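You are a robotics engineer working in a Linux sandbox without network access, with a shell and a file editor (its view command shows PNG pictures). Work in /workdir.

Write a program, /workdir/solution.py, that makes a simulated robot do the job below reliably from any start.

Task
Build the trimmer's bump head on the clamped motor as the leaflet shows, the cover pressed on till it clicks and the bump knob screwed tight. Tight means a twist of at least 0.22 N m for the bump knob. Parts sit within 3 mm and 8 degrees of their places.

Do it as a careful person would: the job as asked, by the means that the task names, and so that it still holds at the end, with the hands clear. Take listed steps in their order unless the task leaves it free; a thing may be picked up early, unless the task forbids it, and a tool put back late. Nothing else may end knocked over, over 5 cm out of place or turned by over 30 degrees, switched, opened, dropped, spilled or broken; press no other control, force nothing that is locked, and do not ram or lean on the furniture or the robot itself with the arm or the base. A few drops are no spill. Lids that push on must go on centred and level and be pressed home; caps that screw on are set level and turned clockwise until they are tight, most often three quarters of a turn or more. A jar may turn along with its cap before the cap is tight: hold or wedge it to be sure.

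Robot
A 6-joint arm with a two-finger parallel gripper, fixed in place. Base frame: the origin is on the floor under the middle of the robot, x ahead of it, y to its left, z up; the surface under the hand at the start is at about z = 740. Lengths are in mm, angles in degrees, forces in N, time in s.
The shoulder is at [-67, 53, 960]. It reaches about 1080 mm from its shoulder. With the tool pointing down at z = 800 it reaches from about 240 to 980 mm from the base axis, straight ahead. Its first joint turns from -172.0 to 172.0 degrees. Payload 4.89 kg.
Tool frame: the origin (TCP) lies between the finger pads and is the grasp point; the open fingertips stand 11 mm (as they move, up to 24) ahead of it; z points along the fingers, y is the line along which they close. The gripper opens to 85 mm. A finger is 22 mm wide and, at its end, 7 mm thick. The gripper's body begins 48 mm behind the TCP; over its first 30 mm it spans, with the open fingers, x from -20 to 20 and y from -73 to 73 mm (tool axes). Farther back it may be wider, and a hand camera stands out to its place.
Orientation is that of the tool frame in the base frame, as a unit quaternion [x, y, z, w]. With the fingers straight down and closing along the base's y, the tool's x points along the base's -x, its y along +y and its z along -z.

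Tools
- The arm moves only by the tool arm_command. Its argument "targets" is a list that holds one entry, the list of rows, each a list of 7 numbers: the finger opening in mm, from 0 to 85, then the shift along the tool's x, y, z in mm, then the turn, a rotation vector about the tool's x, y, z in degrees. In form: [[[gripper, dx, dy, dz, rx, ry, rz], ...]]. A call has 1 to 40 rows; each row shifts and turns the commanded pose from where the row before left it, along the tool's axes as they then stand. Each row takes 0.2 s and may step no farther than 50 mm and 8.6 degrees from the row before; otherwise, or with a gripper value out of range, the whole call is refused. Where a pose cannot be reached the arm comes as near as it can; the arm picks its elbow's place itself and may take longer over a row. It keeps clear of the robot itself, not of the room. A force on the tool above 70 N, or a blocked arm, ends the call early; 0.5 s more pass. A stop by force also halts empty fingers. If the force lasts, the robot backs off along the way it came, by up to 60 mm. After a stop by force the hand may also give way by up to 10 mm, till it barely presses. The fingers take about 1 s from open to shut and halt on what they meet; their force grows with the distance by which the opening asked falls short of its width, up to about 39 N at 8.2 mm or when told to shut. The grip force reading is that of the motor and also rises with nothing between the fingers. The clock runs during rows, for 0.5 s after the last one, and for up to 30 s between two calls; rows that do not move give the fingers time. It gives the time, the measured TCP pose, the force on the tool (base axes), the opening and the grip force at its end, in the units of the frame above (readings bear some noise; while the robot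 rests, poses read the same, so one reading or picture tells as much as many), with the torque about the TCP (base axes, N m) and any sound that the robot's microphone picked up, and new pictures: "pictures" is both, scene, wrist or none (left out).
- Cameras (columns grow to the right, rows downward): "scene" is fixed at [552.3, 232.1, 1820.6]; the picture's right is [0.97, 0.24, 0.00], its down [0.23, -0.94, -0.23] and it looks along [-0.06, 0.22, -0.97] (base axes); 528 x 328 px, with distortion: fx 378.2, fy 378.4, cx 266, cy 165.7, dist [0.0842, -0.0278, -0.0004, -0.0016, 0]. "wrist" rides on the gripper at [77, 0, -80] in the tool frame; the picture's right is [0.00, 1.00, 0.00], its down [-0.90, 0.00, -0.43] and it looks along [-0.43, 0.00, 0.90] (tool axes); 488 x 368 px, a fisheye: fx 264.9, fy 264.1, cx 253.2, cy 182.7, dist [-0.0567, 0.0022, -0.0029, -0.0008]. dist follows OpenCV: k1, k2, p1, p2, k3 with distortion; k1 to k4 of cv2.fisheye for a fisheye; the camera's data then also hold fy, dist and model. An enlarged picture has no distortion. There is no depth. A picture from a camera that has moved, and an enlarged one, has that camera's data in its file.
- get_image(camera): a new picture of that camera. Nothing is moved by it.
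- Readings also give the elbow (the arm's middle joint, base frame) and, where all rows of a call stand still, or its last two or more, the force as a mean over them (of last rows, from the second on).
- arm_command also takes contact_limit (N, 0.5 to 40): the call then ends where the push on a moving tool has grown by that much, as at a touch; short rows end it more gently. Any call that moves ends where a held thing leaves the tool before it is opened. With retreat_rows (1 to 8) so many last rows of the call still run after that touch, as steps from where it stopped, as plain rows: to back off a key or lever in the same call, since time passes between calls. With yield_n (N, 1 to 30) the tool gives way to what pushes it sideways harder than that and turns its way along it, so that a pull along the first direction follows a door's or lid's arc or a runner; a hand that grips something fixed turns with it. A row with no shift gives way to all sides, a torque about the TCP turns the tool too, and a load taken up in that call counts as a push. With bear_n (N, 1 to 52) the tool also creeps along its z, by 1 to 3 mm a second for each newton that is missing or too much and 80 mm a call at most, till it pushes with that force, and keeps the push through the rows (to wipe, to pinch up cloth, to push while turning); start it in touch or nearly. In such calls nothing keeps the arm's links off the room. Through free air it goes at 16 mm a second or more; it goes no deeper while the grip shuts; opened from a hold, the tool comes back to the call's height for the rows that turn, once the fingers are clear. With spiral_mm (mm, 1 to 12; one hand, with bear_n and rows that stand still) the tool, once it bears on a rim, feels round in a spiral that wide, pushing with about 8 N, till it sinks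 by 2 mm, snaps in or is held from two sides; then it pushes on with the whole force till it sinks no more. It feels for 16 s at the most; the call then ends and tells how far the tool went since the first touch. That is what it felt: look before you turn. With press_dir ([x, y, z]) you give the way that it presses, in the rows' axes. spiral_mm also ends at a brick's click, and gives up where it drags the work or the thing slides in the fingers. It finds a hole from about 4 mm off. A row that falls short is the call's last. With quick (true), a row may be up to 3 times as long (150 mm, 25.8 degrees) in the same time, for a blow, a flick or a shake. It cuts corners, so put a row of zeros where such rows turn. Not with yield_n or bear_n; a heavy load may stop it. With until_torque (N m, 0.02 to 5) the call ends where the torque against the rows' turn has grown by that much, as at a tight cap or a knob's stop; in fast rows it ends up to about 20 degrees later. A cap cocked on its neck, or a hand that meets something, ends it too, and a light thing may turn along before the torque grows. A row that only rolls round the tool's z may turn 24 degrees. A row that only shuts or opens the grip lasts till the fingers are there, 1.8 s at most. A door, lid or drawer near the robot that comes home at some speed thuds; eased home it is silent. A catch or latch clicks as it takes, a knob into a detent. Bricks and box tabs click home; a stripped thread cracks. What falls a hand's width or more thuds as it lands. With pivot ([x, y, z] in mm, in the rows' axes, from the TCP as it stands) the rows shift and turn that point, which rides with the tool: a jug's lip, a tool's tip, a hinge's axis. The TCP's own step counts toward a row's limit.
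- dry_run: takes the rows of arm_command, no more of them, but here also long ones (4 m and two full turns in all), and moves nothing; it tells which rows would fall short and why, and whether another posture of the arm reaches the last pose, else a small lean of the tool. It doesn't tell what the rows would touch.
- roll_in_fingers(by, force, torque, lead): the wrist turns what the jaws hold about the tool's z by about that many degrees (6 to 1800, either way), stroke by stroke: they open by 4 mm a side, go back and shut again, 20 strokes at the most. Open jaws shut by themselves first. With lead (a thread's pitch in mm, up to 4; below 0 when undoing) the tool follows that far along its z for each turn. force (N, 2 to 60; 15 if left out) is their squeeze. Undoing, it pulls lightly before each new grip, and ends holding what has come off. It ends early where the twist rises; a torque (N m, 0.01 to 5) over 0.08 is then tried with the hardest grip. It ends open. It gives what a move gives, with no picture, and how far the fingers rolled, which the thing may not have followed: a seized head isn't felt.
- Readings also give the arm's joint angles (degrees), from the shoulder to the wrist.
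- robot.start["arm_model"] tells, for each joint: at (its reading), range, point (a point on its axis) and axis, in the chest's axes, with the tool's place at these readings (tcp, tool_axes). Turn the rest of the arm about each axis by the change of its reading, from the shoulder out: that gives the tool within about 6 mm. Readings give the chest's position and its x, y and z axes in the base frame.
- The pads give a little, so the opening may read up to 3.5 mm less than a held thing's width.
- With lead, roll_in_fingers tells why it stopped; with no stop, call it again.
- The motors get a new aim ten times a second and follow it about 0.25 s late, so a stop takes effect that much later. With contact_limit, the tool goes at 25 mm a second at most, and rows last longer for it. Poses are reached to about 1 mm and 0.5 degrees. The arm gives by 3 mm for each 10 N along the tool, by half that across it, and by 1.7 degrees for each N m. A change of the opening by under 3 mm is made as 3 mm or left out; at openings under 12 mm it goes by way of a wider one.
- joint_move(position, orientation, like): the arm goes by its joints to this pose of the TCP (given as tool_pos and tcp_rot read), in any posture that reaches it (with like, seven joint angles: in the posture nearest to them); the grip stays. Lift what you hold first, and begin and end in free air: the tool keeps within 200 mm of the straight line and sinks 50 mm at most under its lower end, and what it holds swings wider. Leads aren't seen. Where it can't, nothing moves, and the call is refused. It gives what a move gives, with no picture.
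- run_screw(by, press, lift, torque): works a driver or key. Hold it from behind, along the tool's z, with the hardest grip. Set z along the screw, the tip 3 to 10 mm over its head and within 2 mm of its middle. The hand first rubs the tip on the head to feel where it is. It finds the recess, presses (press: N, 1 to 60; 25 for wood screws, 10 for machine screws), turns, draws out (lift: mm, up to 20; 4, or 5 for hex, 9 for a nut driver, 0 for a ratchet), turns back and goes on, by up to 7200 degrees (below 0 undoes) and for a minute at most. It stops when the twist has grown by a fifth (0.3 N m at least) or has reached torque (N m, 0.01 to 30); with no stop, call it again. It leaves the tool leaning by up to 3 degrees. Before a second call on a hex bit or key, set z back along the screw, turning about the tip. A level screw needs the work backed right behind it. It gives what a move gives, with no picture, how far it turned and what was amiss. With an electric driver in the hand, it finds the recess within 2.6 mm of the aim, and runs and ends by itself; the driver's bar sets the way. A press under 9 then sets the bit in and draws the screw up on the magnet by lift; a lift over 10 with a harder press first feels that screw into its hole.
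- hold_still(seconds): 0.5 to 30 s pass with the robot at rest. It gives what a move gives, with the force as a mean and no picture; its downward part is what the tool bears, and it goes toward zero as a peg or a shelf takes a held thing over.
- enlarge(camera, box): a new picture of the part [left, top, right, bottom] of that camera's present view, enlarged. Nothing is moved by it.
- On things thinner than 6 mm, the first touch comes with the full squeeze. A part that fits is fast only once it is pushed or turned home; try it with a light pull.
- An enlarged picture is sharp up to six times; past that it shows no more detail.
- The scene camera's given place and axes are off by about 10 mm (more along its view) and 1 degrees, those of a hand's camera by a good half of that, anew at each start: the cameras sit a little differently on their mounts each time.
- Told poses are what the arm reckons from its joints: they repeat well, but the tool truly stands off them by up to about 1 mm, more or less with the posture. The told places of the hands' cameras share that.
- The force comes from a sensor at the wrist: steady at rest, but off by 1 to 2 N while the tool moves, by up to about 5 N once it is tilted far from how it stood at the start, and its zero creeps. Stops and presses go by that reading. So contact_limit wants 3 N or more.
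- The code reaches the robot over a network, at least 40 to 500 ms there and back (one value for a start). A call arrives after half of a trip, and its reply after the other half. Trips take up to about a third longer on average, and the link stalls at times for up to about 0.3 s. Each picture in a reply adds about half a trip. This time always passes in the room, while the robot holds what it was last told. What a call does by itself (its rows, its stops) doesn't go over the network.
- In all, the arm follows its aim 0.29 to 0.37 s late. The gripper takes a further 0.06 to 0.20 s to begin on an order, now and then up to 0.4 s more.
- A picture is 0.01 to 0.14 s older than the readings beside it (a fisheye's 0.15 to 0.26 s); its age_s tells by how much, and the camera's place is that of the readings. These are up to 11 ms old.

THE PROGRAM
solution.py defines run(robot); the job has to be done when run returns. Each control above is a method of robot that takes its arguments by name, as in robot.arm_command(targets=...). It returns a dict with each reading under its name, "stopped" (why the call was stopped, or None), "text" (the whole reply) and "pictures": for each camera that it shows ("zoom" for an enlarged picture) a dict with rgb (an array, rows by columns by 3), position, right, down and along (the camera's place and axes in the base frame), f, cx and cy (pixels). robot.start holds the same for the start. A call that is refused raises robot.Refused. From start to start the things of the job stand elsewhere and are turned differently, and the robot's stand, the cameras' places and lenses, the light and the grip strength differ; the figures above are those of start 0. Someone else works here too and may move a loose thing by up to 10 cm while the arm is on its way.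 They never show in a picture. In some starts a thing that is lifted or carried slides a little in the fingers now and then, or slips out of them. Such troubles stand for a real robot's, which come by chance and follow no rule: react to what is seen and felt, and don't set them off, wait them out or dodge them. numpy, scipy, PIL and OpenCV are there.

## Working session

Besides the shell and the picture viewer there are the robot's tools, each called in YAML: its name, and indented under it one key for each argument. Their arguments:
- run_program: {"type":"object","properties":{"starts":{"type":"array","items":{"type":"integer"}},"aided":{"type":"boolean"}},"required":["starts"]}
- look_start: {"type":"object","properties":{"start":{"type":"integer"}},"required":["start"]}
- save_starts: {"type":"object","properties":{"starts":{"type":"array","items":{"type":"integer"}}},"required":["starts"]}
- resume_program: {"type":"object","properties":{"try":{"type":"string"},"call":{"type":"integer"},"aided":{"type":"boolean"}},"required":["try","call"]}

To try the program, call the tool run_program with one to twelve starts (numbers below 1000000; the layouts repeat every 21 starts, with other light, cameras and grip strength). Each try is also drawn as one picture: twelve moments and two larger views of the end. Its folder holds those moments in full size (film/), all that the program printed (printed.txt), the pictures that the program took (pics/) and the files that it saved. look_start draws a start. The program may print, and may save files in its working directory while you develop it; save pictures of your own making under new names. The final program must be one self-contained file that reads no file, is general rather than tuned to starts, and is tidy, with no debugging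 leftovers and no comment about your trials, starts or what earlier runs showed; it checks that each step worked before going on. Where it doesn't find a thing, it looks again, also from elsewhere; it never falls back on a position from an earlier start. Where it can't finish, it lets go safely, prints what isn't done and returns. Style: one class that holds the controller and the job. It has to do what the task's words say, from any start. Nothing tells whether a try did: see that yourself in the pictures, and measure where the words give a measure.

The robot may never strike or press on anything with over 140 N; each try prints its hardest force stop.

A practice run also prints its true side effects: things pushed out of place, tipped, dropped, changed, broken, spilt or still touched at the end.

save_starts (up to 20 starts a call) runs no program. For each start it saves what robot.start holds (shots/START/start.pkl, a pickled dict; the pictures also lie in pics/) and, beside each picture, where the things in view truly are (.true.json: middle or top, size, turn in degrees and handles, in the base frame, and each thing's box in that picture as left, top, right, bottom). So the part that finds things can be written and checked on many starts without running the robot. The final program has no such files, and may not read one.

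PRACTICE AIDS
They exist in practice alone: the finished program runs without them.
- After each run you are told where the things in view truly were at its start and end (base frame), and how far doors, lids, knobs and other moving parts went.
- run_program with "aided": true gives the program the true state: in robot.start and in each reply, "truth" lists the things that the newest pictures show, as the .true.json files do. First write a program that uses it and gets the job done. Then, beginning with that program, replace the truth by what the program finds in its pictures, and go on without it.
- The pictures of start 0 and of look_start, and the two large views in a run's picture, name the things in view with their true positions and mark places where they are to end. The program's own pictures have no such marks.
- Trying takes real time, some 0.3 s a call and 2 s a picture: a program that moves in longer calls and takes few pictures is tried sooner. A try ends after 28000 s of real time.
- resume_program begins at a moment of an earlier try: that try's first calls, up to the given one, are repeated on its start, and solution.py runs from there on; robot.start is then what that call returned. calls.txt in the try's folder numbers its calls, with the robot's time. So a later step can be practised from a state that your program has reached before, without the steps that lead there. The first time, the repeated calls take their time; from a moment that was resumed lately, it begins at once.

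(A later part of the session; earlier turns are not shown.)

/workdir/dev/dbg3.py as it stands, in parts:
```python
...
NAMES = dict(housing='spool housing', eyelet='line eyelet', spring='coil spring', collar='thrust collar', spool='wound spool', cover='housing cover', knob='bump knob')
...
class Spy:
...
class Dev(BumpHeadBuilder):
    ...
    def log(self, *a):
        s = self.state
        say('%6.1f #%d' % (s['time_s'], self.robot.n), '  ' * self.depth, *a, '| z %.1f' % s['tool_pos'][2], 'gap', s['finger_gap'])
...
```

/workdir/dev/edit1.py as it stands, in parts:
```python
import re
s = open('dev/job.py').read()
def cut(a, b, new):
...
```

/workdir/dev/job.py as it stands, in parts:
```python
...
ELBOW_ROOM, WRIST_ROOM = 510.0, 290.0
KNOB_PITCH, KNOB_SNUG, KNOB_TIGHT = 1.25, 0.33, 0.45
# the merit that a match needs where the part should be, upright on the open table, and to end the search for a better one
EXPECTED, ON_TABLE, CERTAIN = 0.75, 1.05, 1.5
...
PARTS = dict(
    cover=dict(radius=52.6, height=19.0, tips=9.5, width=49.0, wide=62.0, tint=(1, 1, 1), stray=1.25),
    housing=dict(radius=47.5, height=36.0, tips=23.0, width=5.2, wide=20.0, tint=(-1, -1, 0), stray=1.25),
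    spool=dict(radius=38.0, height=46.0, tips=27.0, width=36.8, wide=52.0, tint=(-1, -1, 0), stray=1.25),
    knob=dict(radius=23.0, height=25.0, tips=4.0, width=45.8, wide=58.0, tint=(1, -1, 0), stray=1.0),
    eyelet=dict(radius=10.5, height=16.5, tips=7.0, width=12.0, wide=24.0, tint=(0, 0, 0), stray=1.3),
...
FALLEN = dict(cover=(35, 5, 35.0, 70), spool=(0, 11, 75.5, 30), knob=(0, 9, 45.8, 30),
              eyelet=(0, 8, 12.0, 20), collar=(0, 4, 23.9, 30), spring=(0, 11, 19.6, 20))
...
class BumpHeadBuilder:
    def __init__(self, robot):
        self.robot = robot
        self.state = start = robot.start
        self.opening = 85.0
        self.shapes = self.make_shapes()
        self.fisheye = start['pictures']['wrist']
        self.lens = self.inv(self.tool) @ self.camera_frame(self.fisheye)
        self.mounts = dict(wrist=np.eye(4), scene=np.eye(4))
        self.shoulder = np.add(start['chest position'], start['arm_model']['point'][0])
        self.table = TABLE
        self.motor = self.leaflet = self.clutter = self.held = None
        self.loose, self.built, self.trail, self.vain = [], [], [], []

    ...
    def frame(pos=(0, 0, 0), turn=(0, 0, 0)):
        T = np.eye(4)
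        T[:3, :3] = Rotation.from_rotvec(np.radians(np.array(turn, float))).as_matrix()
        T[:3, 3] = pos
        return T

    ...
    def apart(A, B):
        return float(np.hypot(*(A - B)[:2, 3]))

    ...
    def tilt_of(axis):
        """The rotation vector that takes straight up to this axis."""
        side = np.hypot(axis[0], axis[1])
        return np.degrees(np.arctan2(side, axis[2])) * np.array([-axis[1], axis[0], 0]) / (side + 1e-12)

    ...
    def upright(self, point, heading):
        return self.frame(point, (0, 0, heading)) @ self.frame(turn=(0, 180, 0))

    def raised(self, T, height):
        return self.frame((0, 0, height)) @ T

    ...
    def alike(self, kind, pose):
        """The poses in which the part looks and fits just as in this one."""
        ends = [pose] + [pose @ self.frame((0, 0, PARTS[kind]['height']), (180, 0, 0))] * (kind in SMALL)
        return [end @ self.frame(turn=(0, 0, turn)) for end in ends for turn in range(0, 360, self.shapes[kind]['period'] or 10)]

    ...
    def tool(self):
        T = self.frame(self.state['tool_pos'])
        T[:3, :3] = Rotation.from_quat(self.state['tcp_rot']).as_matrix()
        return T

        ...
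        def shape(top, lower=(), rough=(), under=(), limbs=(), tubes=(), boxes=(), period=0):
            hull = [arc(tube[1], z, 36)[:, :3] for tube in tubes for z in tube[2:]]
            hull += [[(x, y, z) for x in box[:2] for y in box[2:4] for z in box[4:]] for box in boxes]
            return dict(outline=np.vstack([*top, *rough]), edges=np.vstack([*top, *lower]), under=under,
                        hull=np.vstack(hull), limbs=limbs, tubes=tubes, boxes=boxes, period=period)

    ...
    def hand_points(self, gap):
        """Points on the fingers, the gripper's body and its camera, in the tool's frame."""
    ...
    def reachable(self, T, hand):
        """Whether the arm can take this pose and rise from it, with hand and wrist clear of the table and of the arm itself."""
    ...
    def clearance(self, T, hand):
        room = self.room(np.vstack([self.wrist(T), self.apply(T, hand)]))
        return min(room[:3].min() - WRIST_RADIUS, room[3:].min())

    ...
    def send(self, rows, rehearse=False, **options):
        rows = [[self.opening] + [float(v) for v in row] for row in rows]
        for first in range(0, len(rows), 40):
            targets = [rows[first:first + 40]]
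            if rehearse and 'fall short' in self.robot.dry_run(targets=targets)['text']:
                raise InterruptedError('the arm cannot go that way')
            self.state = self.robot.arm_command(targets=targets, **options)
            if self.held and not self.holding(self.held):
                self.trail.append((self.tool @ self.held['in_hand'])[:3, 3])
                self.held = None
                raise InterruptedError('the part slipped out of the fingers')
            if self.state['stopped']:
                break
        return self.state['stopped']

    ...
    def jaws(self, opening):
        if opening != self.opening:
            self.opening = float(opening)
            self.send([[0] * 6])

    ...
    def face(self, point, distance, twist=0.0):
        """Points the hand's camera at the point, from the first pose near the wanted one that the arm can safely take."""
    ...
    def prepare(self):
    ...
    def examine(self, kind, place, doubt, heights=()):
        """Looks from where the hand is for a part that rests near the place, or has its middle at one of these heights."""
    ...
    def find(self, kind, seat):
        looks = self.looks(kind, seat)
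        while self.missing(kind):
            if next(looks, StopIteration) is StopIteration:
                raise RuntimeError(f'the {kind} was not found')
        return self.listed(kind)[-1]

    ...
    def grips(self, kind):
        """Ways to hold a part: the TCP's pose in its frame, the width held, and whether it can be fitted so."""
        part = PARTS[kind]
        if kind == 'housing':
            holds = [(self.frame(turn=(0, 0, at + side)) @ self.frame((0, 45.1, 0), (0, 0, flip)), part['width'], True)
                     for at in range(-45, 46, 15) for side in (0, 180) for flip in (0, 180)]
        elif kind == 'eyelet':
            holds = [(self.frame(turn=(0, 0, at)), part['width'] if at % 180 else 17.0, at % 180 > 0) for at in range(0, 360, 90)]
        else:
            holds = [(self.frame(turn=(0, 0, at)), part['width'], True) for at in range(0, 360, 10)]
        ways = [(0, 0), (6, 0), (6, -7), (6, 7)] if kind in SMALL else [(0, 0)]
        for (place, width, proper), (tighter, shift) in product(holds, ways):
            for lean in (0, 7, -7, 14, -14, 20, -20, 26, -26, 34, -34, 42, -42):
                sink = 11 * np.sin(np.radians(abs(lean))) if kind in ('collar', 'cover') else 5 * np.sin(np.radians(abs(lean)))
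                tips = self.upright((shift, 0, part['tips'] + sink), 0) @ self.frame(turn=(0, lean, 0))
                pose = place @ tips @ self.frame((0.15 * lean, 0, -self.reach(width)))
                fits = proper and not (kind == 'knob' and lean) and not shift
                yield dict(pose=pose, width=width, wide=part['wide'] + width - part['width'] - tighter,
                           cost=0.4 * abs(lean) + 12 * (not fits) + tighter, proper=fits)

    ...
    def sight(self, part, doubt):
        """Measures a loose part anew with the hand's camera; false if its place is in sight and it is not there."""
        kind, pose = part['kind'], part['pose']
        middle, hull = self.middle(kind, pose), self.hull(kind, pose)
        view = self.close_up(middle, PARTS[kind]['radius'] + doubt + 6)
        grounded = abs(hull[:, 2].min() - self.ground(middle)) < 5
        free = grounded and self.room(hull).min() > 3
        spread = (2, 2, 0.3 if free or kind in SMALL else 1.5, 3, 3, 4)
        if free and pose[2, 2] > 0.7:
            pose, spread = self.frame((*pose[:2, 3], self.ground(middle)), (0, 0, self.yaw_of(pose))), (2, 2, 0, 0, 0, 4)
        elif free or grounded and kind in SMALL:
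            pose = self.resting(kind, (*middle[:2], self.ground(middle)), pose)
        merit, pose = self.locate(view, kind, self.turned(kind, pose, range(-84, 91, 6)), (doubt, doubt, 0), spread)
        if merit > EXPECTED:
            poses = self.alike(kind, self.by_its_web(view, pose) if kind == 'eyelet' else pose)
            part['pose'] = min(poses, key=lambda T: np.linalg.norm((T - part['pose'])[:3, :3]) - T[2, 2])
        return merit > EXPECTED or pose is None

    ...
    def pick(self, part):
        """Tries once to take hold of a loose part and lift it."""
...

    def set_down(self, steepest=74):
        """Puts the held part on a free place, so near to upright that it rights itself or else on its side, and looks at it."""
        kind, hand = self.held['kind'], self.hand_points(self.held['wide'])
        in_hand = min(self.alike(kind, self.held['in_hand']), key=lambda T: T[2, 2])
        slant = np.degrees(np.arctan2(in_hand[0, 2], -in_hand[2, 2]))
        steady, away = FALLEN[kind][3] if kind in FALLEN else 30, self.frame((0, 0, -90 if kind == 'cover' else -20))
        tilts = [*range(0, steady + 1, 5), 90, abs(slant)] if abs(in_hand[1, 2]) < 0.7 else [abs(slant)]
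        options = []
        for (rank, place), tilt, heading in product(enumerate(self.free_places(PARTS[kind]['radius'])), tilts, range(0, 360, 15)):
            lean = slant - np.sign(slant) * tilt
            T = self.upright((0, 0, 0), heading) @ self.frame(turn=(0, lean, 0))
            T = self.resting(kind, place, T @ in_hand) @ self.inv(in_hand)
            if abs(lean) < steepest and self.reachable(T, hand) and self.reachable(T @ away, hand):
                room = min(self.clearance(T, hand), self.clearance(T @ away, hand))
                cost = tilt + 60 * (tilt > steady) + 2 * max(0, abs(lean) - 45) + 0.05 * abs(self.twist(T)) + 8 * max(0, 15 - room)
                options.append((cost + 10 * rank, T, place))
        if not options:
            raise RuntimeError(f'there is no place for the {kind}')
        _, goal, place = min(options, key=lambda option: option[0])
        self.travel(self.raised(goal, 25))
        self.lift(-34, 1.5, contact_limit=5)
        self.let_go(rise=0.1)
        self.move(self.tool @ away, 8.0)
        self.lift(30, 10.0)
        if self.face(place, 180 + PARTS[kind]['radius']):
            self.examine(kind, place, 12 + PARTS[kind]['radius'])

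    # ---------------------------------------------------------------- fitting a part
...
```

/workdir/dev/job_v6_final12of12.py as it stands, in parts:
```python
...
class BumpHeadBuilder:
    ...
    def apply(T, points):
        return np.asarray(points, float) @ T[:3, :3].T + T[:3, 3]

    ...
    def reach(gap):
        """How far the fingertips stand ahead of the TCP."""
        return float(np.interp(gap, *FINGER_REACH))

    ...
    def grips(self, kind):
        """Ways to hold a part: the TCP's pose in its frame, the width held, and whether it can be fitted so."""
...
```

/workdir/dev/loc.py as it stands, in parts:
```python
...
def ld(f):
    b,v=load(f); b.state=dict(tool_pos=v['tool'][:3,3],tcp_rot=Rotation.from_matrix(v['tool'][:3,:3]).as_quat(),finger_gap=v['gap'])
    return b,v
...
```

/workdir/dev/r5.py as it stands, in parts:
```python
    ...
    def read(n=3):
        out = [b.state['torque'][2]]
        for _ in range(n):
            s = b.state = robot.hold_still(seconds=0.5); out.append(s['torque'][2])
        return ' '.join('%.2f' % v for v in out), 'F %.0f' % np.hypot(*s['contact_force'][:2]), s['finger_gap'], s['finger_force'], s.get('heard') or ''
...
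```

```bash
cd /workdir && echo == 130 && awk '/DROP collar/{f=1} f' runs/035_start130/log.txt | cut -c1-220 | head -60
```

```text
== 130
 597.7 #436      DROP collar d 31 | z 900.7 gap 49.3
 600.9 #439      LANDED collar v115 r 76 z 4 tilt 180 [35. 68.] | z 987.8 gap 85.1
 604.9 #449    scan collar -> None | z 941.1 gap 85.1
 608.6 #451        note examine collar v123 m 1.20 tilt 90 [656.0, 374.0, 824.0] true-est [71.5, 20.7, -80.1] tilt 180 yaw 112.0 | z 955.2 gap 85.1
 608.6 #451    look_on_head collar -> None | z 955.2 gap 85.1
 611.1 #465    look_round_head collar -> None | z 915.4 gap 85.1
 619.8 #467        note take_stock collar v137 m 1.81 tilt 0 [728.0, 395.0, 744.0] true-est [-1.0, -0.3, 0.4] tilt 180 yaw 112.0 | z 939.9 gap 85.1
 619.8 #468        note examine collar v138 m 1.86 tilt 0 [728.0, 395.0, 744.0] true-est [-0.7, -0.3, 0.3] tilt 180 yaw 112.0 | z 939.9 gap 85.1
 619.8 #468    scan collar -> None | z 939.9 gap 85.1
 619.8 #468      grip collar twist -70 lean 34 room 1.3 proper True | z 939.9 gap 85.1
 634.6 #472        sight collar v139 m 1.87 moved [0.8, -0.0, 0.0] tilt 0 true-est [-1.5, -0.3, 0.4] tilt 180 yaw 112.0 | z 833.8 gap 35.6
 634.6 #472      grip collar twist -70 lean 34 room 1.2 proper True | z 833.8 gap 35.6
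 647.3 #475        sight collar v140 m 1.84 moved [-0.7, -0.4, 0.0] tilt 0 true-est [-0.8, 0.1, 0.4] tilt 180 yaw 112.0 | z 782.5 gap 35.6
      #480 ['stopped in row 3: the held thing left the tool'] [743.5, 381.9, 786.1] F [0.5, 0.0, 2.7] gap 0.0
 661.2 #490    scan collar -> None | z 939.4 gap 85.1
 665.2 #504    look_round_head collar -> None | z 915.6 gap 85.1
 674.9 #506        note take_stock collar v161 m 1.82 tilt 0 [724.0, 397.0, 744.0] true-est [-0.7, -0.7, 0.4] tilt 180 yaw 158.0 | z 939.4 gap 85.1
 674.9 #507        note examine collar v162 m 1.86 tilt 0 [723.0, 397.0, 744.0] true-est [-0.3, -0.5, 0.3] tilt 180 yaw 158.0 | z 939.4 gap 85.1
 674.9 #507    scan collar -> None | z 939.4 gap 85.1
 674.9 #507      grip collar twist -71 lean 42 room 2.6 proper True | z 939.4 gap 85.1
 690.8 #513        sight collar v163 m 1.82 moved [0.1, 0.1, 0.0] tilt 0 true-est [-0.3, -0.7, 0.4] tilt 180 yaw 158.0 | z 834.9 gap 36.3
 690.8 #513      grip collar twist -68 lean 34 room 0.6 proper True | z 834.9 gap 36.3
 704.5 #517        sight collar v164 m 1.85 moved [0.4, 0.1, 0.0] tilt 0 true-est [-0.7, -0.7, 0.4] tilt 180 yaw 158.0 | z 782.8 gap 36.3
 713.7 #523    pick -> False | z 829.9 gap 36.1
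 719.3 #532    scan collar -> None | z 939.9 gap 85.1
 723.3 #546    look_round_head collar -> None | z 915.4 gap 85.1
 732.3 #548        note take_stock collar v185 m 1.69 tilt 0 [717.0, 405.0, 744.0] true-est [-0.6, -0.7, 0.4] tilt 180 yaw 155.0 | z 940.2 gap 85.1
 732.3 #549        note examine collar v186 m 1.83 tilt 0 [716.0, 405.0, 744.0] true-est [-0.0, -0.7, 0.3] tilt 180 yaw 155.0 | z 940.2 gap 85.1
 732.3 #549    scan collar -> None | z 940.2 gap 85.1
 732.3 #549      grip collar twist -70 lean 42 room -0.6 proper False | z 940.2 gap 85.1
 748.3 #555        sight collar v187 m 1.83 moved [0.5, -0.1, 0.2] tilt 1 true-est [-0.5, -0.7, 0.2] tilt 180 yaw 155.0 | z 834.4 gap 30.4
 748.3 #555      grip collar twist -71 lean 43 room 0.2 proper False | z 834.4 gap 30.4
 761.2 #560        sight collar v188 m 1.91 moved [-0.3, -0.1, 0.1] tilt 1 true-est [-0.2, -0.5, 0.2] tilt 180 yaw 155.0 | z 782.7 gap 30.4
 774.3 #578    pick -> False | z 828.9 gap 29.9
 780.2 #588        note examine collar v195 m 1.41 tilt 85 [969.0, 449.0, 752.0]  | z 940.9 gap 85.1
 780.2 #588    scan collar -> None | z 940.9 gap 85.1
 785.4 #597        note examine collar v202 m 1.39 tilt 90 [727.0, 635.0, 752.0]  | z 939.6 gap 85.1
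 785.4 #597    scan collar -> None | z 939.6 gap 85.1
 785.4 #597      grip collar twist 28 lean -30 room 2.5 proper False | z 939.6 gap 85.1
 794.4 #601        sight collar v203 m 0.18 moved [-8.6, -11.1, 0.0] tilt 91  | z 836.4 gap 20.9
 794.4 #601      sight -> False | z 836.4 gap 20.9
 794.4 #602    pick -> False | z 836.4 gap 20.9
 800.1 #611    scan collar -> None | z 940.1 gap 84.7
 804.1 #625    look_round_head collar -> None | z 915.3 gap 84.7
 813.1 #633    scan collar -> None | z 939.8 gap 84.7
 817.3 #643        note examine collar v240 m 1.83 tilt 0 [713.0, 406.0, 745.0]  | z 915.1 gap 84.7
 817.3 #643    look_round_head collar -> None | z 915.1 gap 84.7
 817.3 #643      grip collar twist -71 lean -0 room -2.6 proper False | z 915.1 gap 84.7
 836.7 #649        sight collar v241 m 0.02 moved [1.8, -7.5, 0.0] tilt 0  | z 833.8 gap 32.3
 836.7 #649      sight -> False | z 833.8 gap 32.3
 836.7 #650    pick -> False | z 833.8 gap 32.3
 842.9 #660        note examine collar v249 m 1.42 tilt 85 [958.0, 443.0, 752.0]  | z 939.5 gap 85.1
 842.9 #660    scan collar -> None | z 939.5 gap 85.1
 847.6 #669    scan collar -> None | z 940.1 gap 85.1
 851.8 #683    look_round_head collar -> None | z 916.2 gap 85.1
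 860.7 #691    scan collar -> None | z 939.0 gap 85.1
 864.9 #701        note examine collar v285 m 1.79 tilt 0 [713.0, 406.0, 745.0]  | z 915.8 gap 85.1
 864.9 #701    look_round_head collar -> None | z 915.8 gap 85.1
 864.9 #701      grip collar twist -75 lean 14 room -1.8 proper False | z 915.8 gap 85.1
 882.6 #705        sight collar v286 m 1.57 moved [-0.9, 0.3, -0.0] tilt 0  | z 837.1 gap 30.4
```

```bash
cd /workdir && cp dev/job_v6_final12of12.py solution.py && export OMP_NUM_THREADS=1 OPENBLAS_NUM_THREADS=1 && cat > dev/t38.py <<'EOF'
from t16 import *
b,v=ld('runs/035_start130/view_138.pkl')
seen=set()
for g in b.grips('collar'):
    T=g['pose']; lean=round(np.degrees(np.arctan2(T[0,2],-T[2,2])))
    if abs(T[1,1])>0.999 and T[1,1]>0 and g['proper'] and lean not in seen and lean>=0:
        seen.add(lean); print(lean,'fingertip corners (x,z):',b.apply(T,[(x,0,b.reach(24)) for x in (-11,11)])[:,::2].round(1).tolist())
EOF
python3 dev/t38.py; ls runs/035_start128/film
```

```text
0 fingertip corners (x,z): [[11.0, 1.5], [-11.0, 1.5]]
7 fingertip corners (x,z): [[12.0, 4.3], [-9.9, 1.6]]
14 fingertip corners (x,z): [[12.7, 7.3], [-8.6, 2.0]]
20 fingertip corners (x,z): [[13.2, 10.1], [-7.5, 2.5]]
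26 fingertip corners (x,z): [[13.4, 12.9], [-6.4, 3.2]]
34 fingertip corners (x,z): [[13.3, 16.7], [-4.9, 4.4]]
42 fingertip corners (x,z): [[12.9, 20.4], [-3.5, 5.7]]
00_0s.png
01_42s.png
02_99s.png
03_143s.png
04_199s.png
05_311s.png
06_434s.png
07_661s.png
08_772s.png
09_903s.png
10_1111s.png
11_1285s.png
```

View /workdir/runs/035_start128/film.png

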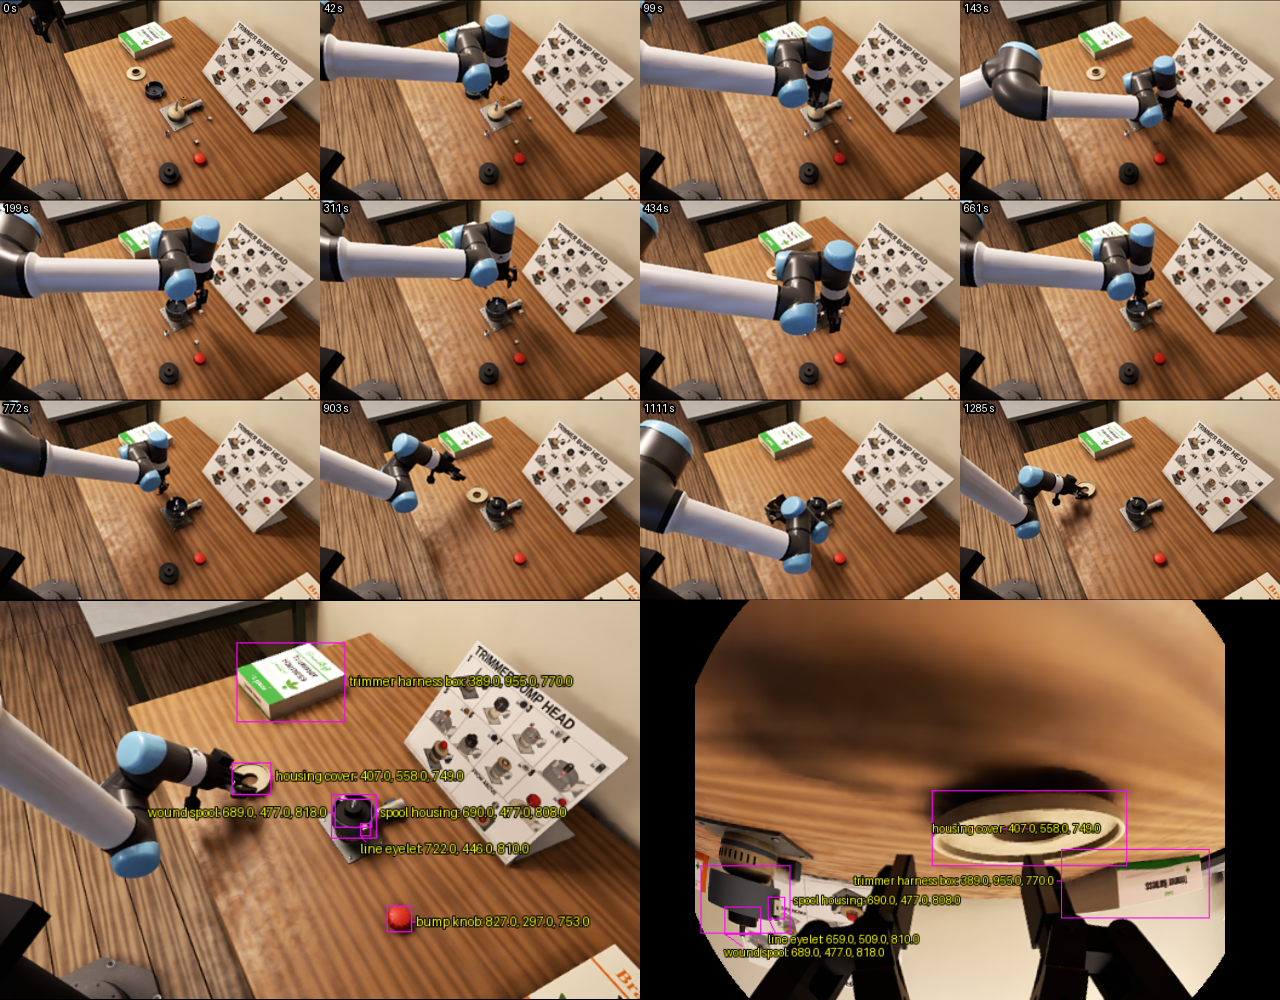

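```bash
cd /workdir && python3 - <<'EOF'
p='dev/job.py'; s=open(p).read()
def rep(a,b,n=1):
    global s
    assert s.count(a)==n,(s.count(a),a)
    s=s.replace(a,b)
rep('''                sink = 11 * np.sin(np.radians(abs(lean))) if kind in ('collar', 'cover') else 5 * np.sin(np.radians(abs(lean)))
                tips = self.upright((shift, 0, part['tips'] + sink), 0) @ self.frame(turn=(0, lean, 0))
                pose = place @ tips @ self.frame((0.15 * lean, 0, -self.reach(width)))
''','''                slide = (0.2 if kind == 'collar' else 0.15) * lean
                rise = dict(cover=11, collar=11 - abs(slide)).get(kind, 5) * np.sin(np.radians(abs(lean)))
                tips = self.upright((shift, 0, part['tips'] + rise), 0) @ self.frame(turn=(0, lean, 0))
                pose = place @ tips @ self.frame((slide, 0, -self.reach(width)))
''')
open(p,'w').write(s)
EOF
export OMP_NUM_THREADS=1 OPENBLAS_NUM_THREADS=1; python3 dev/t38.py
cat > dev/flip.py <<'EOF'

class Flipper(Traced):
    """Turns the cover over on purpose and practises righting it, with several ways of letting go."""
    spoil = False; way = None
    def grips(self, kind):
        for g in super().grips(kind):
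            if not self.spoil or abs(np.degrees(np.arctan2(g['pose'][0, 2], -g['pose'][2, 2])) ) > 0 and -g['pose'][2, 2] < 0.76: yield g
    def shot(self, label):
        r = self.robot.get_image(camera='wrist')
        t = [t for t in r['truth'] if t['name'] == NAMES['cover']]
        self.log('SHOT', label, (t[0]['tilt'], np.round(t[0]['centre']).tolist()) if t else None, np.round(self.tool[:3, 3]).tolist())
        self.shots.append(np.asarray(r['pictures']['wrist']['rgb'])[::2, ::2, ::-1])
    def let_go(self, rise=50):
        if self.way is None: return super().let_go(rise)
        gap, down, back = self.way
        self.shots = []; self.shot('held')
        self.held = None; self.trail = [self.tool[:3, 3]]
        self.jaws(gap); self.shot('open')
        out = -self.tool[:3, 2] * (1, 1, 0); out /= np.linalg.norm(out)
        self.move(self.frame(out * back - (0, 0, down)) @ self.tool, 4.0, contact_limit=8); self.shot('down')
        self.move(self.frame(out * 30) @ self.tool, 6.0); self.shot('back')
        self.move(self.frame(out * 30) @ self.tool, 8.0); self.shot('back')
        cv2.imwrite('rel_%d.jpg' % self.robot.n, np.hstack(self.shots))
        self.skip = True
    skip = False
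    def move(self, goal, step=40.0, **o):
        if self.skip:
            self.skip = False
            goal = self.frame((0, 0, 10)) @ self.tool @ self.frame((0, 0, -30))
        return super().move(goal, step, **o)
    def build(self):
        rng = np.random.default_rng(int(abs(self.robot.start['pictures']['scene']['rgb'].astype(np.int64).sum())))
        self.prepare()
        seat = self.motor @ self.frame((0, 0, 80))
        ways = [WAYS[i] for i in rng.permutation(len(WAYS))]
        for _ in range(9):
            if not ways: break
            try:
                part = self.find('cover', seat)
                self.spoil, self.way = part['pose'][2, 2] > 0.7, None
                if not self.pick(part): continue
                if self.spoil: self.held['in_hand'] = self.held['in_hand'] @ self.frame((0, 0, 19), (180, 0, 0))
                else: self.way = ways.pop()
                self.set_down()
                t = [t['tilt'] for t in self.robot.last_truth if t['name'] == NAMES['cover']]
                self.log('FLIP', 'spoil' if self.spoil else self.way, t)
                self.vain = []
            except (InterruptedError, RuntimeError) as e:
                self.depth = 0; self.log('TROUBLE', e)
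                if isinstance(e, RuntimeError): return
WAYS = [(63, 18, 20), (63, 0, 20), (44, 18, 20)]
def run(robot):
    b = Flipper(Spy(robot))
    try:
        b.build()
    except Exception:
        print(traceback.format_exc()[-600:])
EOF
cat dev/job.py dev/dbg3.py dev/flip.py > solution.py && python3 -c "import ast;ast.parse(open('solution.py').read())"
```

```text
0 fingertip corners (x,z): [[11.0, 1.5], [-11.0, 1.5]]
7 fingertip corners (x,z): [[12.3, 4.2], [-9.5, 1.5]]
14 fingertip corners (x,z): [[13.4, 6.8], [-8.0, 1.5]]
20 fingertip corners (x,z): [[14.1, 9.0], [-6.6, 1.5]]
26 fingertip corners (x,z): [[14.6, 11.1], [-5.2, 1.5]]
34 fingertip corners (x,z): [[14.8, 13.8], [-3.5, 1.5]]
42 fingertip corners (x,z): [[14.4, 16.2], [-1.9, 1.5]]
```

run_program:
  starts: [128,129,133,136]
  aided: true

```text
start 128: the program ran to its end; ended at 411 s after 311 calls; force stops 0; side effects: none; picture: runs/036_start128/film.png
truly, at the start (base frame, mm): spool housing middle [553.0, 590.0, 758.0], turned -31.0 degrees; line eyelet middle [804.0, 367.0, 748.0], turned 127.0 degrees; line eyelet middle [842.0, 499.0, 748.0], turned -98.0 degrees; coil spring middle [673.0, 375.0, 751.0], turned -128.0 degrees; thrust collar middle [702.0, 592.0, 744.0], turned -145.0 degrees; wound spool middle [725.0, 209.0, 763.0], turned -133.0 degrees; housing cover middle [420.0, 692.0, 749.0], turned 156.0 degrees; bump knob middle [827.0, 297.0, 753.0], turned 97.0 degrees
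truly, at the end (base frame, mm): spool housing middle [553.0, 590.0, 758.0], turned -31.0 degrees; line eyelet middle [804.0, 367.0, 748.0], turned 127.0 degrees; line eyelet middle [842.0, 499.0, 748.0], turned -98.0 degrees; coil spring middle [673.0, 375.0, 751.0], turned -128.0 degrees; thrust collar middle [702.0, 592.0, 744.0], turned -145.0 degrees; wound spool middle [725.0, 209.0, 763.0], turned -133.0 degrees; housing cover middle [447.0, 382.0, 749.0], turned -125.0 degrees; bump knob middle [827.0, 297.0, 753.0], turned 97.0 degrees

start 129: the program ran to its end; ended at 391 s after 307 calls; force stops 0; side effects: none; picture: runs/036_start129/film.png
truly, at the start (base frame, mm): spool housing middle [466.0, 467.0, 758.0], turned -151.0 degrees; line eyelet middle [498.0, 332.0, 748.0], turned -72.0 degrees; line eyelet middle [663.0, 553.0, 748.0], turned -68.0 degrees; coil spring middle [989.0, 238.0, 751.0], turned 27.0 degrees; thrust collar middle [926.0, 325.0, 744.0], turned -25.0 degrees; wound spool middle [705.0, 160.0, 763.0], turned -155.0 degrees; housing cover middle [394.0, 704.0, 749.0], turned -139.0 degrees; bump knob middle [603.0, 352.0, 753.0], turned -127.0 degrees
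truly, at the end (base frame, mm): spool housing middle [466.0, 466.0, 758.0], turned -151.0 degrees; line eyelet middle [498.0, 332.0, 748.0], turned -72.0 degrees; line eyelet middle [663.0, 553.0, 748.0], turned -68.0 degrees; coil spring middle [989.0, 238.0, 751.0], turned 27.0 degrees; thrust collar middle [926.0, 325.0, 744.0], turned -25.0 degrees; wound spool middle [705.0, 160.0, 763.0], turned -155.0 degrees; housing cover middle [370.0, 519.0, 749.0], turned 139.0 degrees; bump knob middle [603.0, 352.0, 753.0], turned -127.0 degrees; trimmer harness box middle [354.0, 919.0, 770.0], turned -41.0 degrees

start 133: the program ran to its end; ended at 248 s after 199 calls; force stops 0; side effects: none; picture: runs/036_start133/film.png
truly, at the start (base frame, mm): spool housing middle [475.0, 490.0, 758.0], turned -4.0 degrees; line eyelet middle [615.0, 685.0, 748.0], turned 127.0 degrees; line eyelet middle [668.0, 640.0, 748.0], turned 60.0 degrees; coil spring middle [865.0, 318.0, 751.0], turned -55.0 degrees; thrust collar middle [623.0, 352.0, 744.0], turned -178.0 degrees; wound spool middle [859.0, 498.0, 763.0], turned -41.0 degrees; housing cover middle [552.0, 752.0, 749.0], turned 147.0 degrees; bump knob middle [652.0, 273.0, 753.0], turned 45.0 degrees
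truly, at the end (base frame, mm): spool housing middle [475.0, 490.0, 758.0], turned -4.0 degrees; coil spring middle [865.0, 318.0, 751.0], turned -55.0 degrees; thrust collar middle [623.0, 352.0, 744.0], turned -178.0 degrees; wound spool middle [859.0, 498.0, 763.0], turned -41.0 degrees; housing cover middle [327.0, 652.0, 749.0], turned -129.0 degrees; bump knob middle [652.0, 273.0, 753.0], turned 45.0 degrees; leaflet middle [906.0, 737.0, 873.0], turned -35.0 degrees; trimmer harness box middle [354.0, 990.0, 770.0], turned -41.0 degrees

start 136: the program ran to its end; ended at 432 s after 285 calls; force stops 0; side effects: none; picture: runs/036_start136/film.png
truly, at the start (base frame, mm): spool housing middle [385.0, 431.0, 758.0], turned -166.0 degrees; line eyelet middle [449.0, 698.0, 748.0], turned -56.0 degrees; line eyelet middle [698.0, 582.0, 748.0], turned 66.0 degrees; coil spring middle [434.0, 616.0, 751.0], turned 156.0 degrees; thrust collar middle [563.0, 638.0, 744.0], turned -127.0 degrees; wound spool middle [677.0, 431.0, 763.0], turned 125.0 degrees; housing cover middle [302.0, 712.0, 749.0], turned 72.0 degrees; bump knob middle [777.0, 261.0, 753.0], turned -44.0 degrees
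truly, at the end (base frame, mm): spool housing middle [385.0, 431.0, 758.0], turned -166.0 degrees; line eyelet middle [449.0, 698.0, 748.0], turned -56.0 degrees; line eyelet middle [698.0, 582.0, 748.0], turned 66.0 degrees; coil spring middle [434.0, 616.0, 751.0], turned 156.0 degrees; thrust collar middle [563.0, 638.0, 744.0], turned -127.0 degrees; wound spool middle [677.0, 431.0, 763.0], turned 125.0 degrees; housing cover middle [261.0, 567.0, 749.0], turned 46.0 degrees; bump knob middle [777.0, 261.0, 753.0], turned -44.0 degrees
```

```bash
cd /workdir && cp dev/job_v6_final12of12.py solution.py && for n in 128 129 133 136; do echo == $n; grep 'SHOT\|FLIP\|TROUBLE\|pick -> \|thud\|left the' runs/036_start$n/log.txt | sed 's/^ *[0-9.]* #[0-9]* *//; s/| z.*gap/gap/' | cut -c1-110; ls runs/036_start$n/rel_*; done
```

```text
== 128
FLIP spoil [180] gap 85.3
pick -> False gap 48.3
pick -> False gap 48.3
SHOT held (71, [378.0, 564.0, 793.0]) [336.0, 565.0, 792.0] gap 32.7
SHOT open (56, [375.0, 574.0, 789.0]) [336.0, 565.0, 792.0] gap 44.3
SHOT down (37, [365.0, 587.0, 779.0]) [326.0, 582.0, 776.0] gap 44.3
SHOT back (37, [350.0, 612.0, 779.0]) [311.0, 608.0, 776.0] gap 44.3
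SHOT back (37, [335.0, 638.0, 779.0]) [296.0, 635.0, 776.0] gap 44.3
FLIP (44, 18, 20) [180] gap 84.8
SHOT held (71, [378.0, 564.0, 793.0]) [336.0, 564.0, 792.0] gap 32.4
SHOT open (59, [373.0, 579.0, 790.0]) [336.0, 564.0, 792.0] gap 63.7
SHOT down (38, [365.0, 592.0, 780.0]) [326.0, 581.0, 774.0] gap 63.7
SHOT back (34, [356.0, 604.0, 777.0]) [311.0, 608.0, 774.0] gap 63.7
SHOT back (30, [346.0, 620.0, 774.0]) [296.0, 633.0, 774.0] gap 63.7
FLIP (63, 18, 20) [180] gap 85.3
SHOT held (72, [506.0, 437.0, 793.0]) [465.0, 449.0, 793.0] gap 32.4
SHOT open (57, [512.0, 451.0, 790.0]) [466.0, 449.0, 793.0] gap 63.2
SHOT down (56, [506.0, 468.0, 789.0]) [461.0, 468.0, 793.0] gap 63.2
SHOT back (57, [497.0, 496.0, 789.0]) [453.0, 497.0, 793.0] gap 63.2
SHOT back (56, [488.0, 522.0, 789.0]) [445.0, 526.0, 794.0] gap 63.2
FLIP (63, 0, 20) [180] gap 85.3
runs/036_start128/rel_196.jpg
runs/036_start128/rel_247.jpg
runs/036_start128/rel_302.jpg
== 129
FLIP spoil [180] gap 85.2
pick -> False gap 47.6
SHOT held (70, [330.0, 539.0, 793.0]) [286.0, 543.0, 792.0] gap 32.4
SHOT open (55, [332.0, 557.0, 789.0]) [286.0, 543.0, 792.0] gap 62.8
SHOT down (55, [322.0, 571.0, 789.0]) [276.0, 560.0, 792.0] gap 62.8
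SHOT back (54, [305.0, 593.0, 788.0]) [261.0, 586.0, 792.0] gap 62.8
SHOT back (53, [289.0, 617.0, 788.0]) [246.0, 611.0, 792.0] gap 62.8
['heard: thud'] [318.5, 519.6, 896.5] F [-0.1, 0.4, -0.2] gap 62.8
FLIP (63, 0, 20) [180] gap 85.2
pick -> False gap 48.4
SHOT held (71, [329.0, 542.0, 793.0]) [287.0, 542.0, 792.0] gap 32.8
SHOT open (57, [324.0, 553.0, 789.0]) [287.0, 542.0, 792.0] gap 44.4
SHOT down (36, [315.0, 565.0, 779.0]) [277.0, 559.0, 774.0] gap 44.4
SHOT back (34, [303.0, 586.0, 778.0]) [262.0, 585.0, 774.0] gap 44.4
SHOT back (34, [288.0, 611.0, 778.0]) [247.0, 611.0, 774.0] gap 44.4
FLIP (44, 18, 20) [180] gap 85.2
SHOT held (72, [331.0, 542.0, 793.0]) [288.0, 543.0, 792.0] gap 32.8
SHOT open (57, [333.0, 560.0, 790.0]) [288.0, 543.0, 792.0] gap 63.2
SHOT down (37, [323.0, 572.0, 779.0]) [278.0, 560.0, 775.0] gap 63.2
SHOT back (37, [309.0, 598.0, 779.0]) [263.0, 587.0, 774.0] gap 63.2
SHOT back (37, [293.0, 623.0, 779.0]) [248.0, 612.0, 774.0] gap 63.2
FLIP (63, 18, 20) [180] gap 85.2
runs/036_start129/rel_176.jpg
runs/036_start129/rel_235.jpg
runs/036_start129/rel_298.jpg
== 133
FLIP spoil [180] gap 85.3
pick -> False gap 48.3
pick -> False gap 48.3
SHOT held (91, [398.0, 654.0, 793.0]) [419.0, 617.0, 801.0] gap 32.6
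SHOT open (180, [327.0, 652.0, 749.0]) [419.0, 617.0, 802.0] gap 44.5
SHOT down (180, [327.0, 652.0, 749.0]) [439.0, 618.0, 784.0] gap 44.5
SHOT back (180, [327.0, 652.0, 749.0]) [468.0, 618.0, 784.0] gap 44.5
SHOT back (180, [327.0, 652.0, 749.0]) [499.0, 617.0, 784.0] gap 44.5
TROUBLE the arm cannot go that way gap 44.5
TROUBLE the arm cannot go that way gap 44.5
TROUBLE the arm cannot go that way gap 44.5
TROUBLE the arm cannot go that way gap 44.5
TROUBLE the arm cannot go that way gap 44.5
TROUBLE the arm cannot go that way gap 44.5
runs/036_start133/rel_189.jpg
== 136
FLIP spoil [180] gap 85.2
['stopped in row 5: the held thing left the tool'] [222.5, 590.9, 826.1] F [1.2, 0.8, -1.5] gap 4.8
TROUBLE the part slipped out of the fingers gap 4.8
pick -> False gap 48.0
pick -> False gap 48.0
pick -> False gap 62.0
SHOT held (71, [245.0, 557.0, 793.0]) [204.0, 558.0, 794.0] gap 32.8
SHOT open (57, [249.0, 572.0, 789.0]) [204.0, 558.0, 794.0] gap 63.6
SHOT down (37, [239.0, 584.0, 780.0]) [193.0, 575.0, 776.0] gap 63.6
SHOT back (36, [225.0, 607.0, 779.0]) [179.0, 601.0, 776.0] gap 63.6
SHOT back (33, [214.0, 626.0, 777.0]) [163.0, 627.0, 776.0] gap 63.6
FLIP (63, 18, 20) [180] gap 85.2
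SHOT held (70, [245.0, 558.0, 794.0]) [203.0, 559.0, 792.0] gap 32.8
SHOT open (56, [244.0, 574.0, 789.0]) [203.0, 559.0, 792.0] gap 63.6
SHOT down (56, [234.0, 590.0, 789.0]) [193.0, 577.0, 792.0] gap 63.6
SHOT back (56, [219.0, 614.0, 789.0]) [178.0, 602.0, 792.0] gap 63.6
SHOT back (55, [203.0, 638.0, 789.0]) [163.0, 628.0, 792.0] gap 63.6
FLIP (63, 0, 20) [180] gap 85.2
runs/036_start136/rel_219.jpg
runs/036_start136/rel_276.jpg
```

```bash
cd /workdir && grep 'sight cover\|touch' runs/036_start128/log.txt | sed 's/^ *[0-9.]* #[0-9]* *//' | cut -c1-130 | sed -n 3,14p; grep -o "(row [0-9]*: [^;]*" runs/033_start124/printed.txt | sed 's/(row [0-9]*: //' | sort | uniq -c; python3 - <<'EOF'
import cv2,glob,numpy as np
fs=sorted(glob.glob('runs/036_start128/fit_*cover_sight.jpg'))[2:8]
print([f[-24:-16] for f in fs])
ims=[cv2.resize(cv2.imread(f),(400,400)) for f in fs]
top=np.vstack([np.hstack(ims[:3]),np.hstack(ims[3:6])])
r=cv2.imread('runs/036_start128/rel_247.jpg'); r=cv2.resize(r,(1200,int(r.shape[0]*1200/r.shape[1])))
cv2.imwrite('v/a.png',np.vstack([top,r]))
EOF
```

```text
['stopped in row 22: touch'] [529.5, 420.8, 786.9] F [2.9, 0.2, 0.9] gap 48.9
sight cover v24 m 1.06 moved [-3.1, -1.7, -0.1] tilt 180 true-est [4.3, 1.5, 0.2] tilt 180 yaw 73.0 | z 832.7 gap 48.3
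sight cover v25 m 1.15 moved [2.7, 1.8, 0.3] tilt 180 true-est [1.6, -0.3, -0.2] tilt 180 yaw 73.0 | z 792.2 gap 48.3
sight cover v26 m 0.99 moved [-1.5, -3.3, 0.2] tilt 180 true-est [3.0, 3.0, -0.0] tilt 180 yaw 73.0 | z 792.1 gap 48.3
sight cover v27 m 1.19 moved [1.5, 3.3, 0.2] tilt 180 true-est [1.5, -0.2, -0.2] tilt 180 yaw 73.0 | z 793.3 gap 48.3
sight cover v28 m 1.04 moved [-1.4, -3.3, 0.1] tilt 180 true-est [2.9, 3.0, -0.0] tilt 180 yaw 73.0 | z 792.3 gap 48.3
sight cover v29 m 1.03 moved [-2.1, 3.6, 0.2] tilt 179 true-est [5.0, -0.6, -0.2] tilt 180 yaw 73.0 | z 791.9 gap 48.3
sight cover v33 m 1.16 moved [-4.4, -0.6, 0.2] tilt 179 true-est [5.3, 0.5, -0.2] tilt 180 yaw 73.0 | z 832.6 gap 48.3
sight cover v34 m 1.13 moved [-1.4, -0.3, -0.3] tilt 179 true-est [6.7, 0.7, 0.1] tilt 180 yaw 73.0 | z 792.8 gap 48.3
['stopped in row 9: touch'] [472.4, 456.2, 775.9] F [-0.9, 0.8, 1.1] gap 48.3
sight cover v37 m 1.10 moved [-3.2, -2.3, -0.2] tilt 180 true-est [4.2, 1.9, 0.3] tilt 180 yaw 73.0 | z 833.5 gap 48.3
sight cover v38 m 1.26 moved [1.3, 1.1, -0.4] tilt 179 true-est [2.9, 0.8, 0.5] tilt 180 yaw 73.0 | z 792.0 gap 48.3
     26 joint 3 at its end (1 is at the shoulder)
      4 joint 4 at its end (1 is at the shoulder)
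     12 the arm would meet the robot's body
['/fit_024', '/fit_025', '/fit_026', '/fit_027', '/fit_028', '/fit_029']
```

View /workdir/v/a.png

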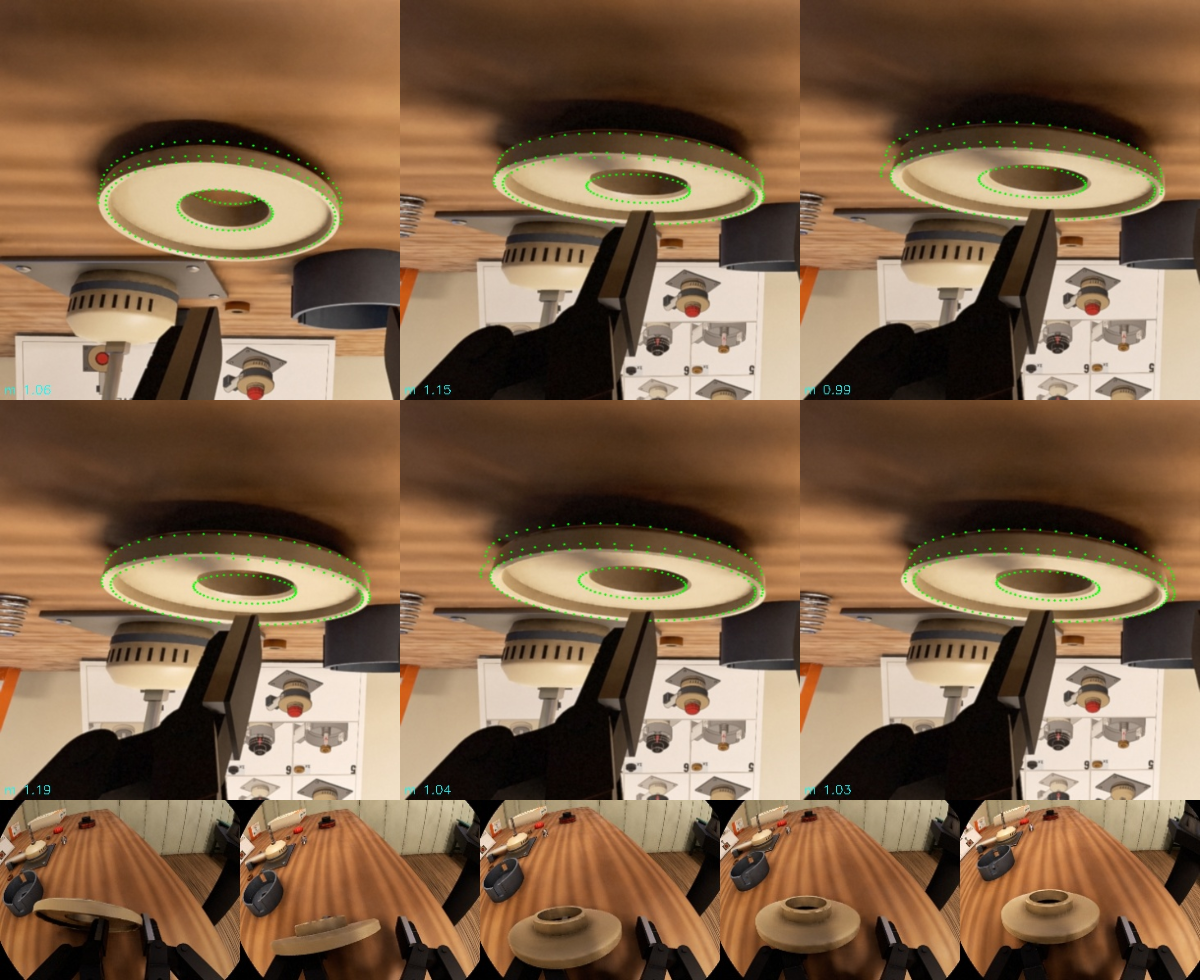

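```bash
cd /workdir && python3 - <<'EOF'
p='dev/job.py'; s=open(p).read()
def rep(a,b,n=1):
    global s
    assert s.count(a)==n,(s.count(a),a)
    s=s.replace(a,b)
rep('''        if merit > EXPECTED:
            poses = self.alike(''','''        # seen aslant, the two edges of an upturned cover's rim are easily mixed up, so small shifts are not believed
        if merit > EXPECTED and not (kind == 'cover' and pose[2, 2] < -0.7 and self.apart(pose, part['pose']) < 8):
            poses = self.alike(''')
rep('''            if rehearse and 'fall short' in self.robot.dry_run(targets=targets)['text']:
                raise InterruptedError('the arm cannot go that way')
''','''            if rehearse and "meet the robot's body" in self.robot.dry_run(targets=targets)['text']:
                raise InterruptedError('the arm would meet itself')
''')
rep('''    def set_down(self, steepest=74):
''','''    def withdrawal(self, kind, T):
        """The poses by which the fingers leave a part; a cover falls on level ones, so they dip and steepen till it slides off."""
        if kind != 'cover' or T[2, 2] < -0.8:
            return [T @ self.frame((0, 0, -20))]
        out = -T[:3, 2] * (1, 1, 0) / np.hypot(*T[:2, 2])
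        steep = self.frame(turn=-self.tilt_of(-T[:3, 2]) * (1 - SLOPE / np.degrees(np.arccos(-T[2, 2])))) @ T
        steep[:3, 3] = T[:3, 3] + BACK * out
        steep = self.raised(steep, self.table + 4 - self.apply(steep, self.hand_points(44))[:, 2].min())
        return [self.frame(20 * out - (0, 0, 18)) @ T, steep, self.frame(60 * out) @ steep]

    def set_down(self, steepest=74):
''')
rep('''        steady, away = FALLEN[kind][3] if kind in FALLEN else 30, self.frame((0, 0, -90 if kind == 'cover' else -20))
''','''        steady = FALLEN[kind][3] if kind in FALLEN else 30
''')
rep('''            if abs(lean) < steepest and self.reachable(T, hand) and self.reachable(T @ away, hand):
                room = min(self.clearance(T, hand), self.clearance(T @ away, hand))
''','''            poses = [T, *self.withdrawal(kind, T)] if abs(lean) < steepest else []
            if poses and all(self.reachable(pose, hand) for pose in poses):
                room = min(self.clearance(pose, hand) for pose in poses)
''')
rep('''        self.move(self.tool @ away, 8.0)
''','''        for pose in self.withdrawal(kind, self.tool):
            self.move(pose, 6.0, contact_limit=12)
''')
rep('''        if self.face(place, 180 + PARTS[kind]['radius']):
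            self.examine(kind, place, 12 + PARTS[kind]['radius'])
''','''        if kind != 'cover' and self.face(place, 180 + PARTS[kind]['radius']):
            self.examine(kind, place, 12 + PARTS[kind]['radius'])
''')
rep("KNOB_PITCH,","SLOPE, BACK = 35, 60\nKNOB_PITCH,") if s.count("KNOB_PITCH,")==1 else None
open(p,'w').write(s)

p='dev/flip.py'; s=open(p).read()
a=s.index("    def let_go("); b=s.index("    def build(")
s=s[:a]+'''    watch = False
    def let_go(self, rise=50):
        super().let_go(rise)
        if self.way is not None: self.shots = []; self.shot('open'); self.watch = 4
    def move(self, goal, step=40.0, **o):
        r = super().move(goal, step, **o)
        if self.watch:
            self.watch -= 1; self.shot('away')
        return r
'''+s[b:]
s=s.replace("        rng = np","        global SLOPE, BACK\n        rng = np").replace("else: self.way = ways.pop()","else: SLOPE, BACK = self.way = ways.pop()")
s=s.replace("                t = [t['tilt'] for t in self.robot.last_truth","                self.find('cover', seat)\n                t = [t['tilt'] for t in self.robot.last_truth")
s=s.replace("WAYS = [(63, 18, 20), (63, 0, 20), (44, 18, 20)]","WAYS = [(35, 60), (45, 70), (25, 80)]")
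open(p,'w').write(s)
EOF
grep -n "SLOPE" dev/job.py; export OMP_NUM_THREADS=1 OPENBLAS_NUM_THREADS=1; python3 dev/t35.py | grep cover; cat dev/job.py dev/dbg3.py dev/flip.py > solution.py && python3 -c "import ast;ast.parse(open('solution.py').read())"
```

```text
22:SLOPE, BACK = 35, 60
1072:        steep = self.frame(turn=-self.tilt_of(-T[:3, 2]) * (1 - SLOPE / np.degrees(np.arccos(-T[2, 2])))) @ T
start95 cover 180 0.7s room 18 wide 48 lean -40 twist 1 -> lean 70 twist -58 tilt 70 [ -20. -160.]
start95 cover 157 0.5s room 26 wide 48 lean 27 twist -76 -> lean -40 twist 19 tilt 90 [-200.  -60.]
start97 cover 180 0.8s room 23 wide 48 lean -40 twist 0 -> lean 70 twist -42 tilt 70 [ -20. -160.]
start97 cover 157 0.6s room 16 wide 48 lean 37 twist -76 -> lean -50 twist 45 tilt 70 [-200. -160.]
start94 cover 180 1.1s room 24 wide 48 lean -40 twist -15 -> lean 70 twist -2 tilt 70 [ 200. -160.]
start94 cover 157 1.1s room 19 wide 48 lean -27 twist 93 -> lean 60 twist 45 tilt 70 [200. -60.]
start96 cover 180 1.2s room 43 wide 48 lean -40 twist -4 -> lean 70 twist 45 tilt 70 [-200.  -60.]
start96 cover 157 0.9s room 14 wide 48 lean -17 twist 83 -> lean 70 twist 25 tilt 70 [-200.  -60.]
```

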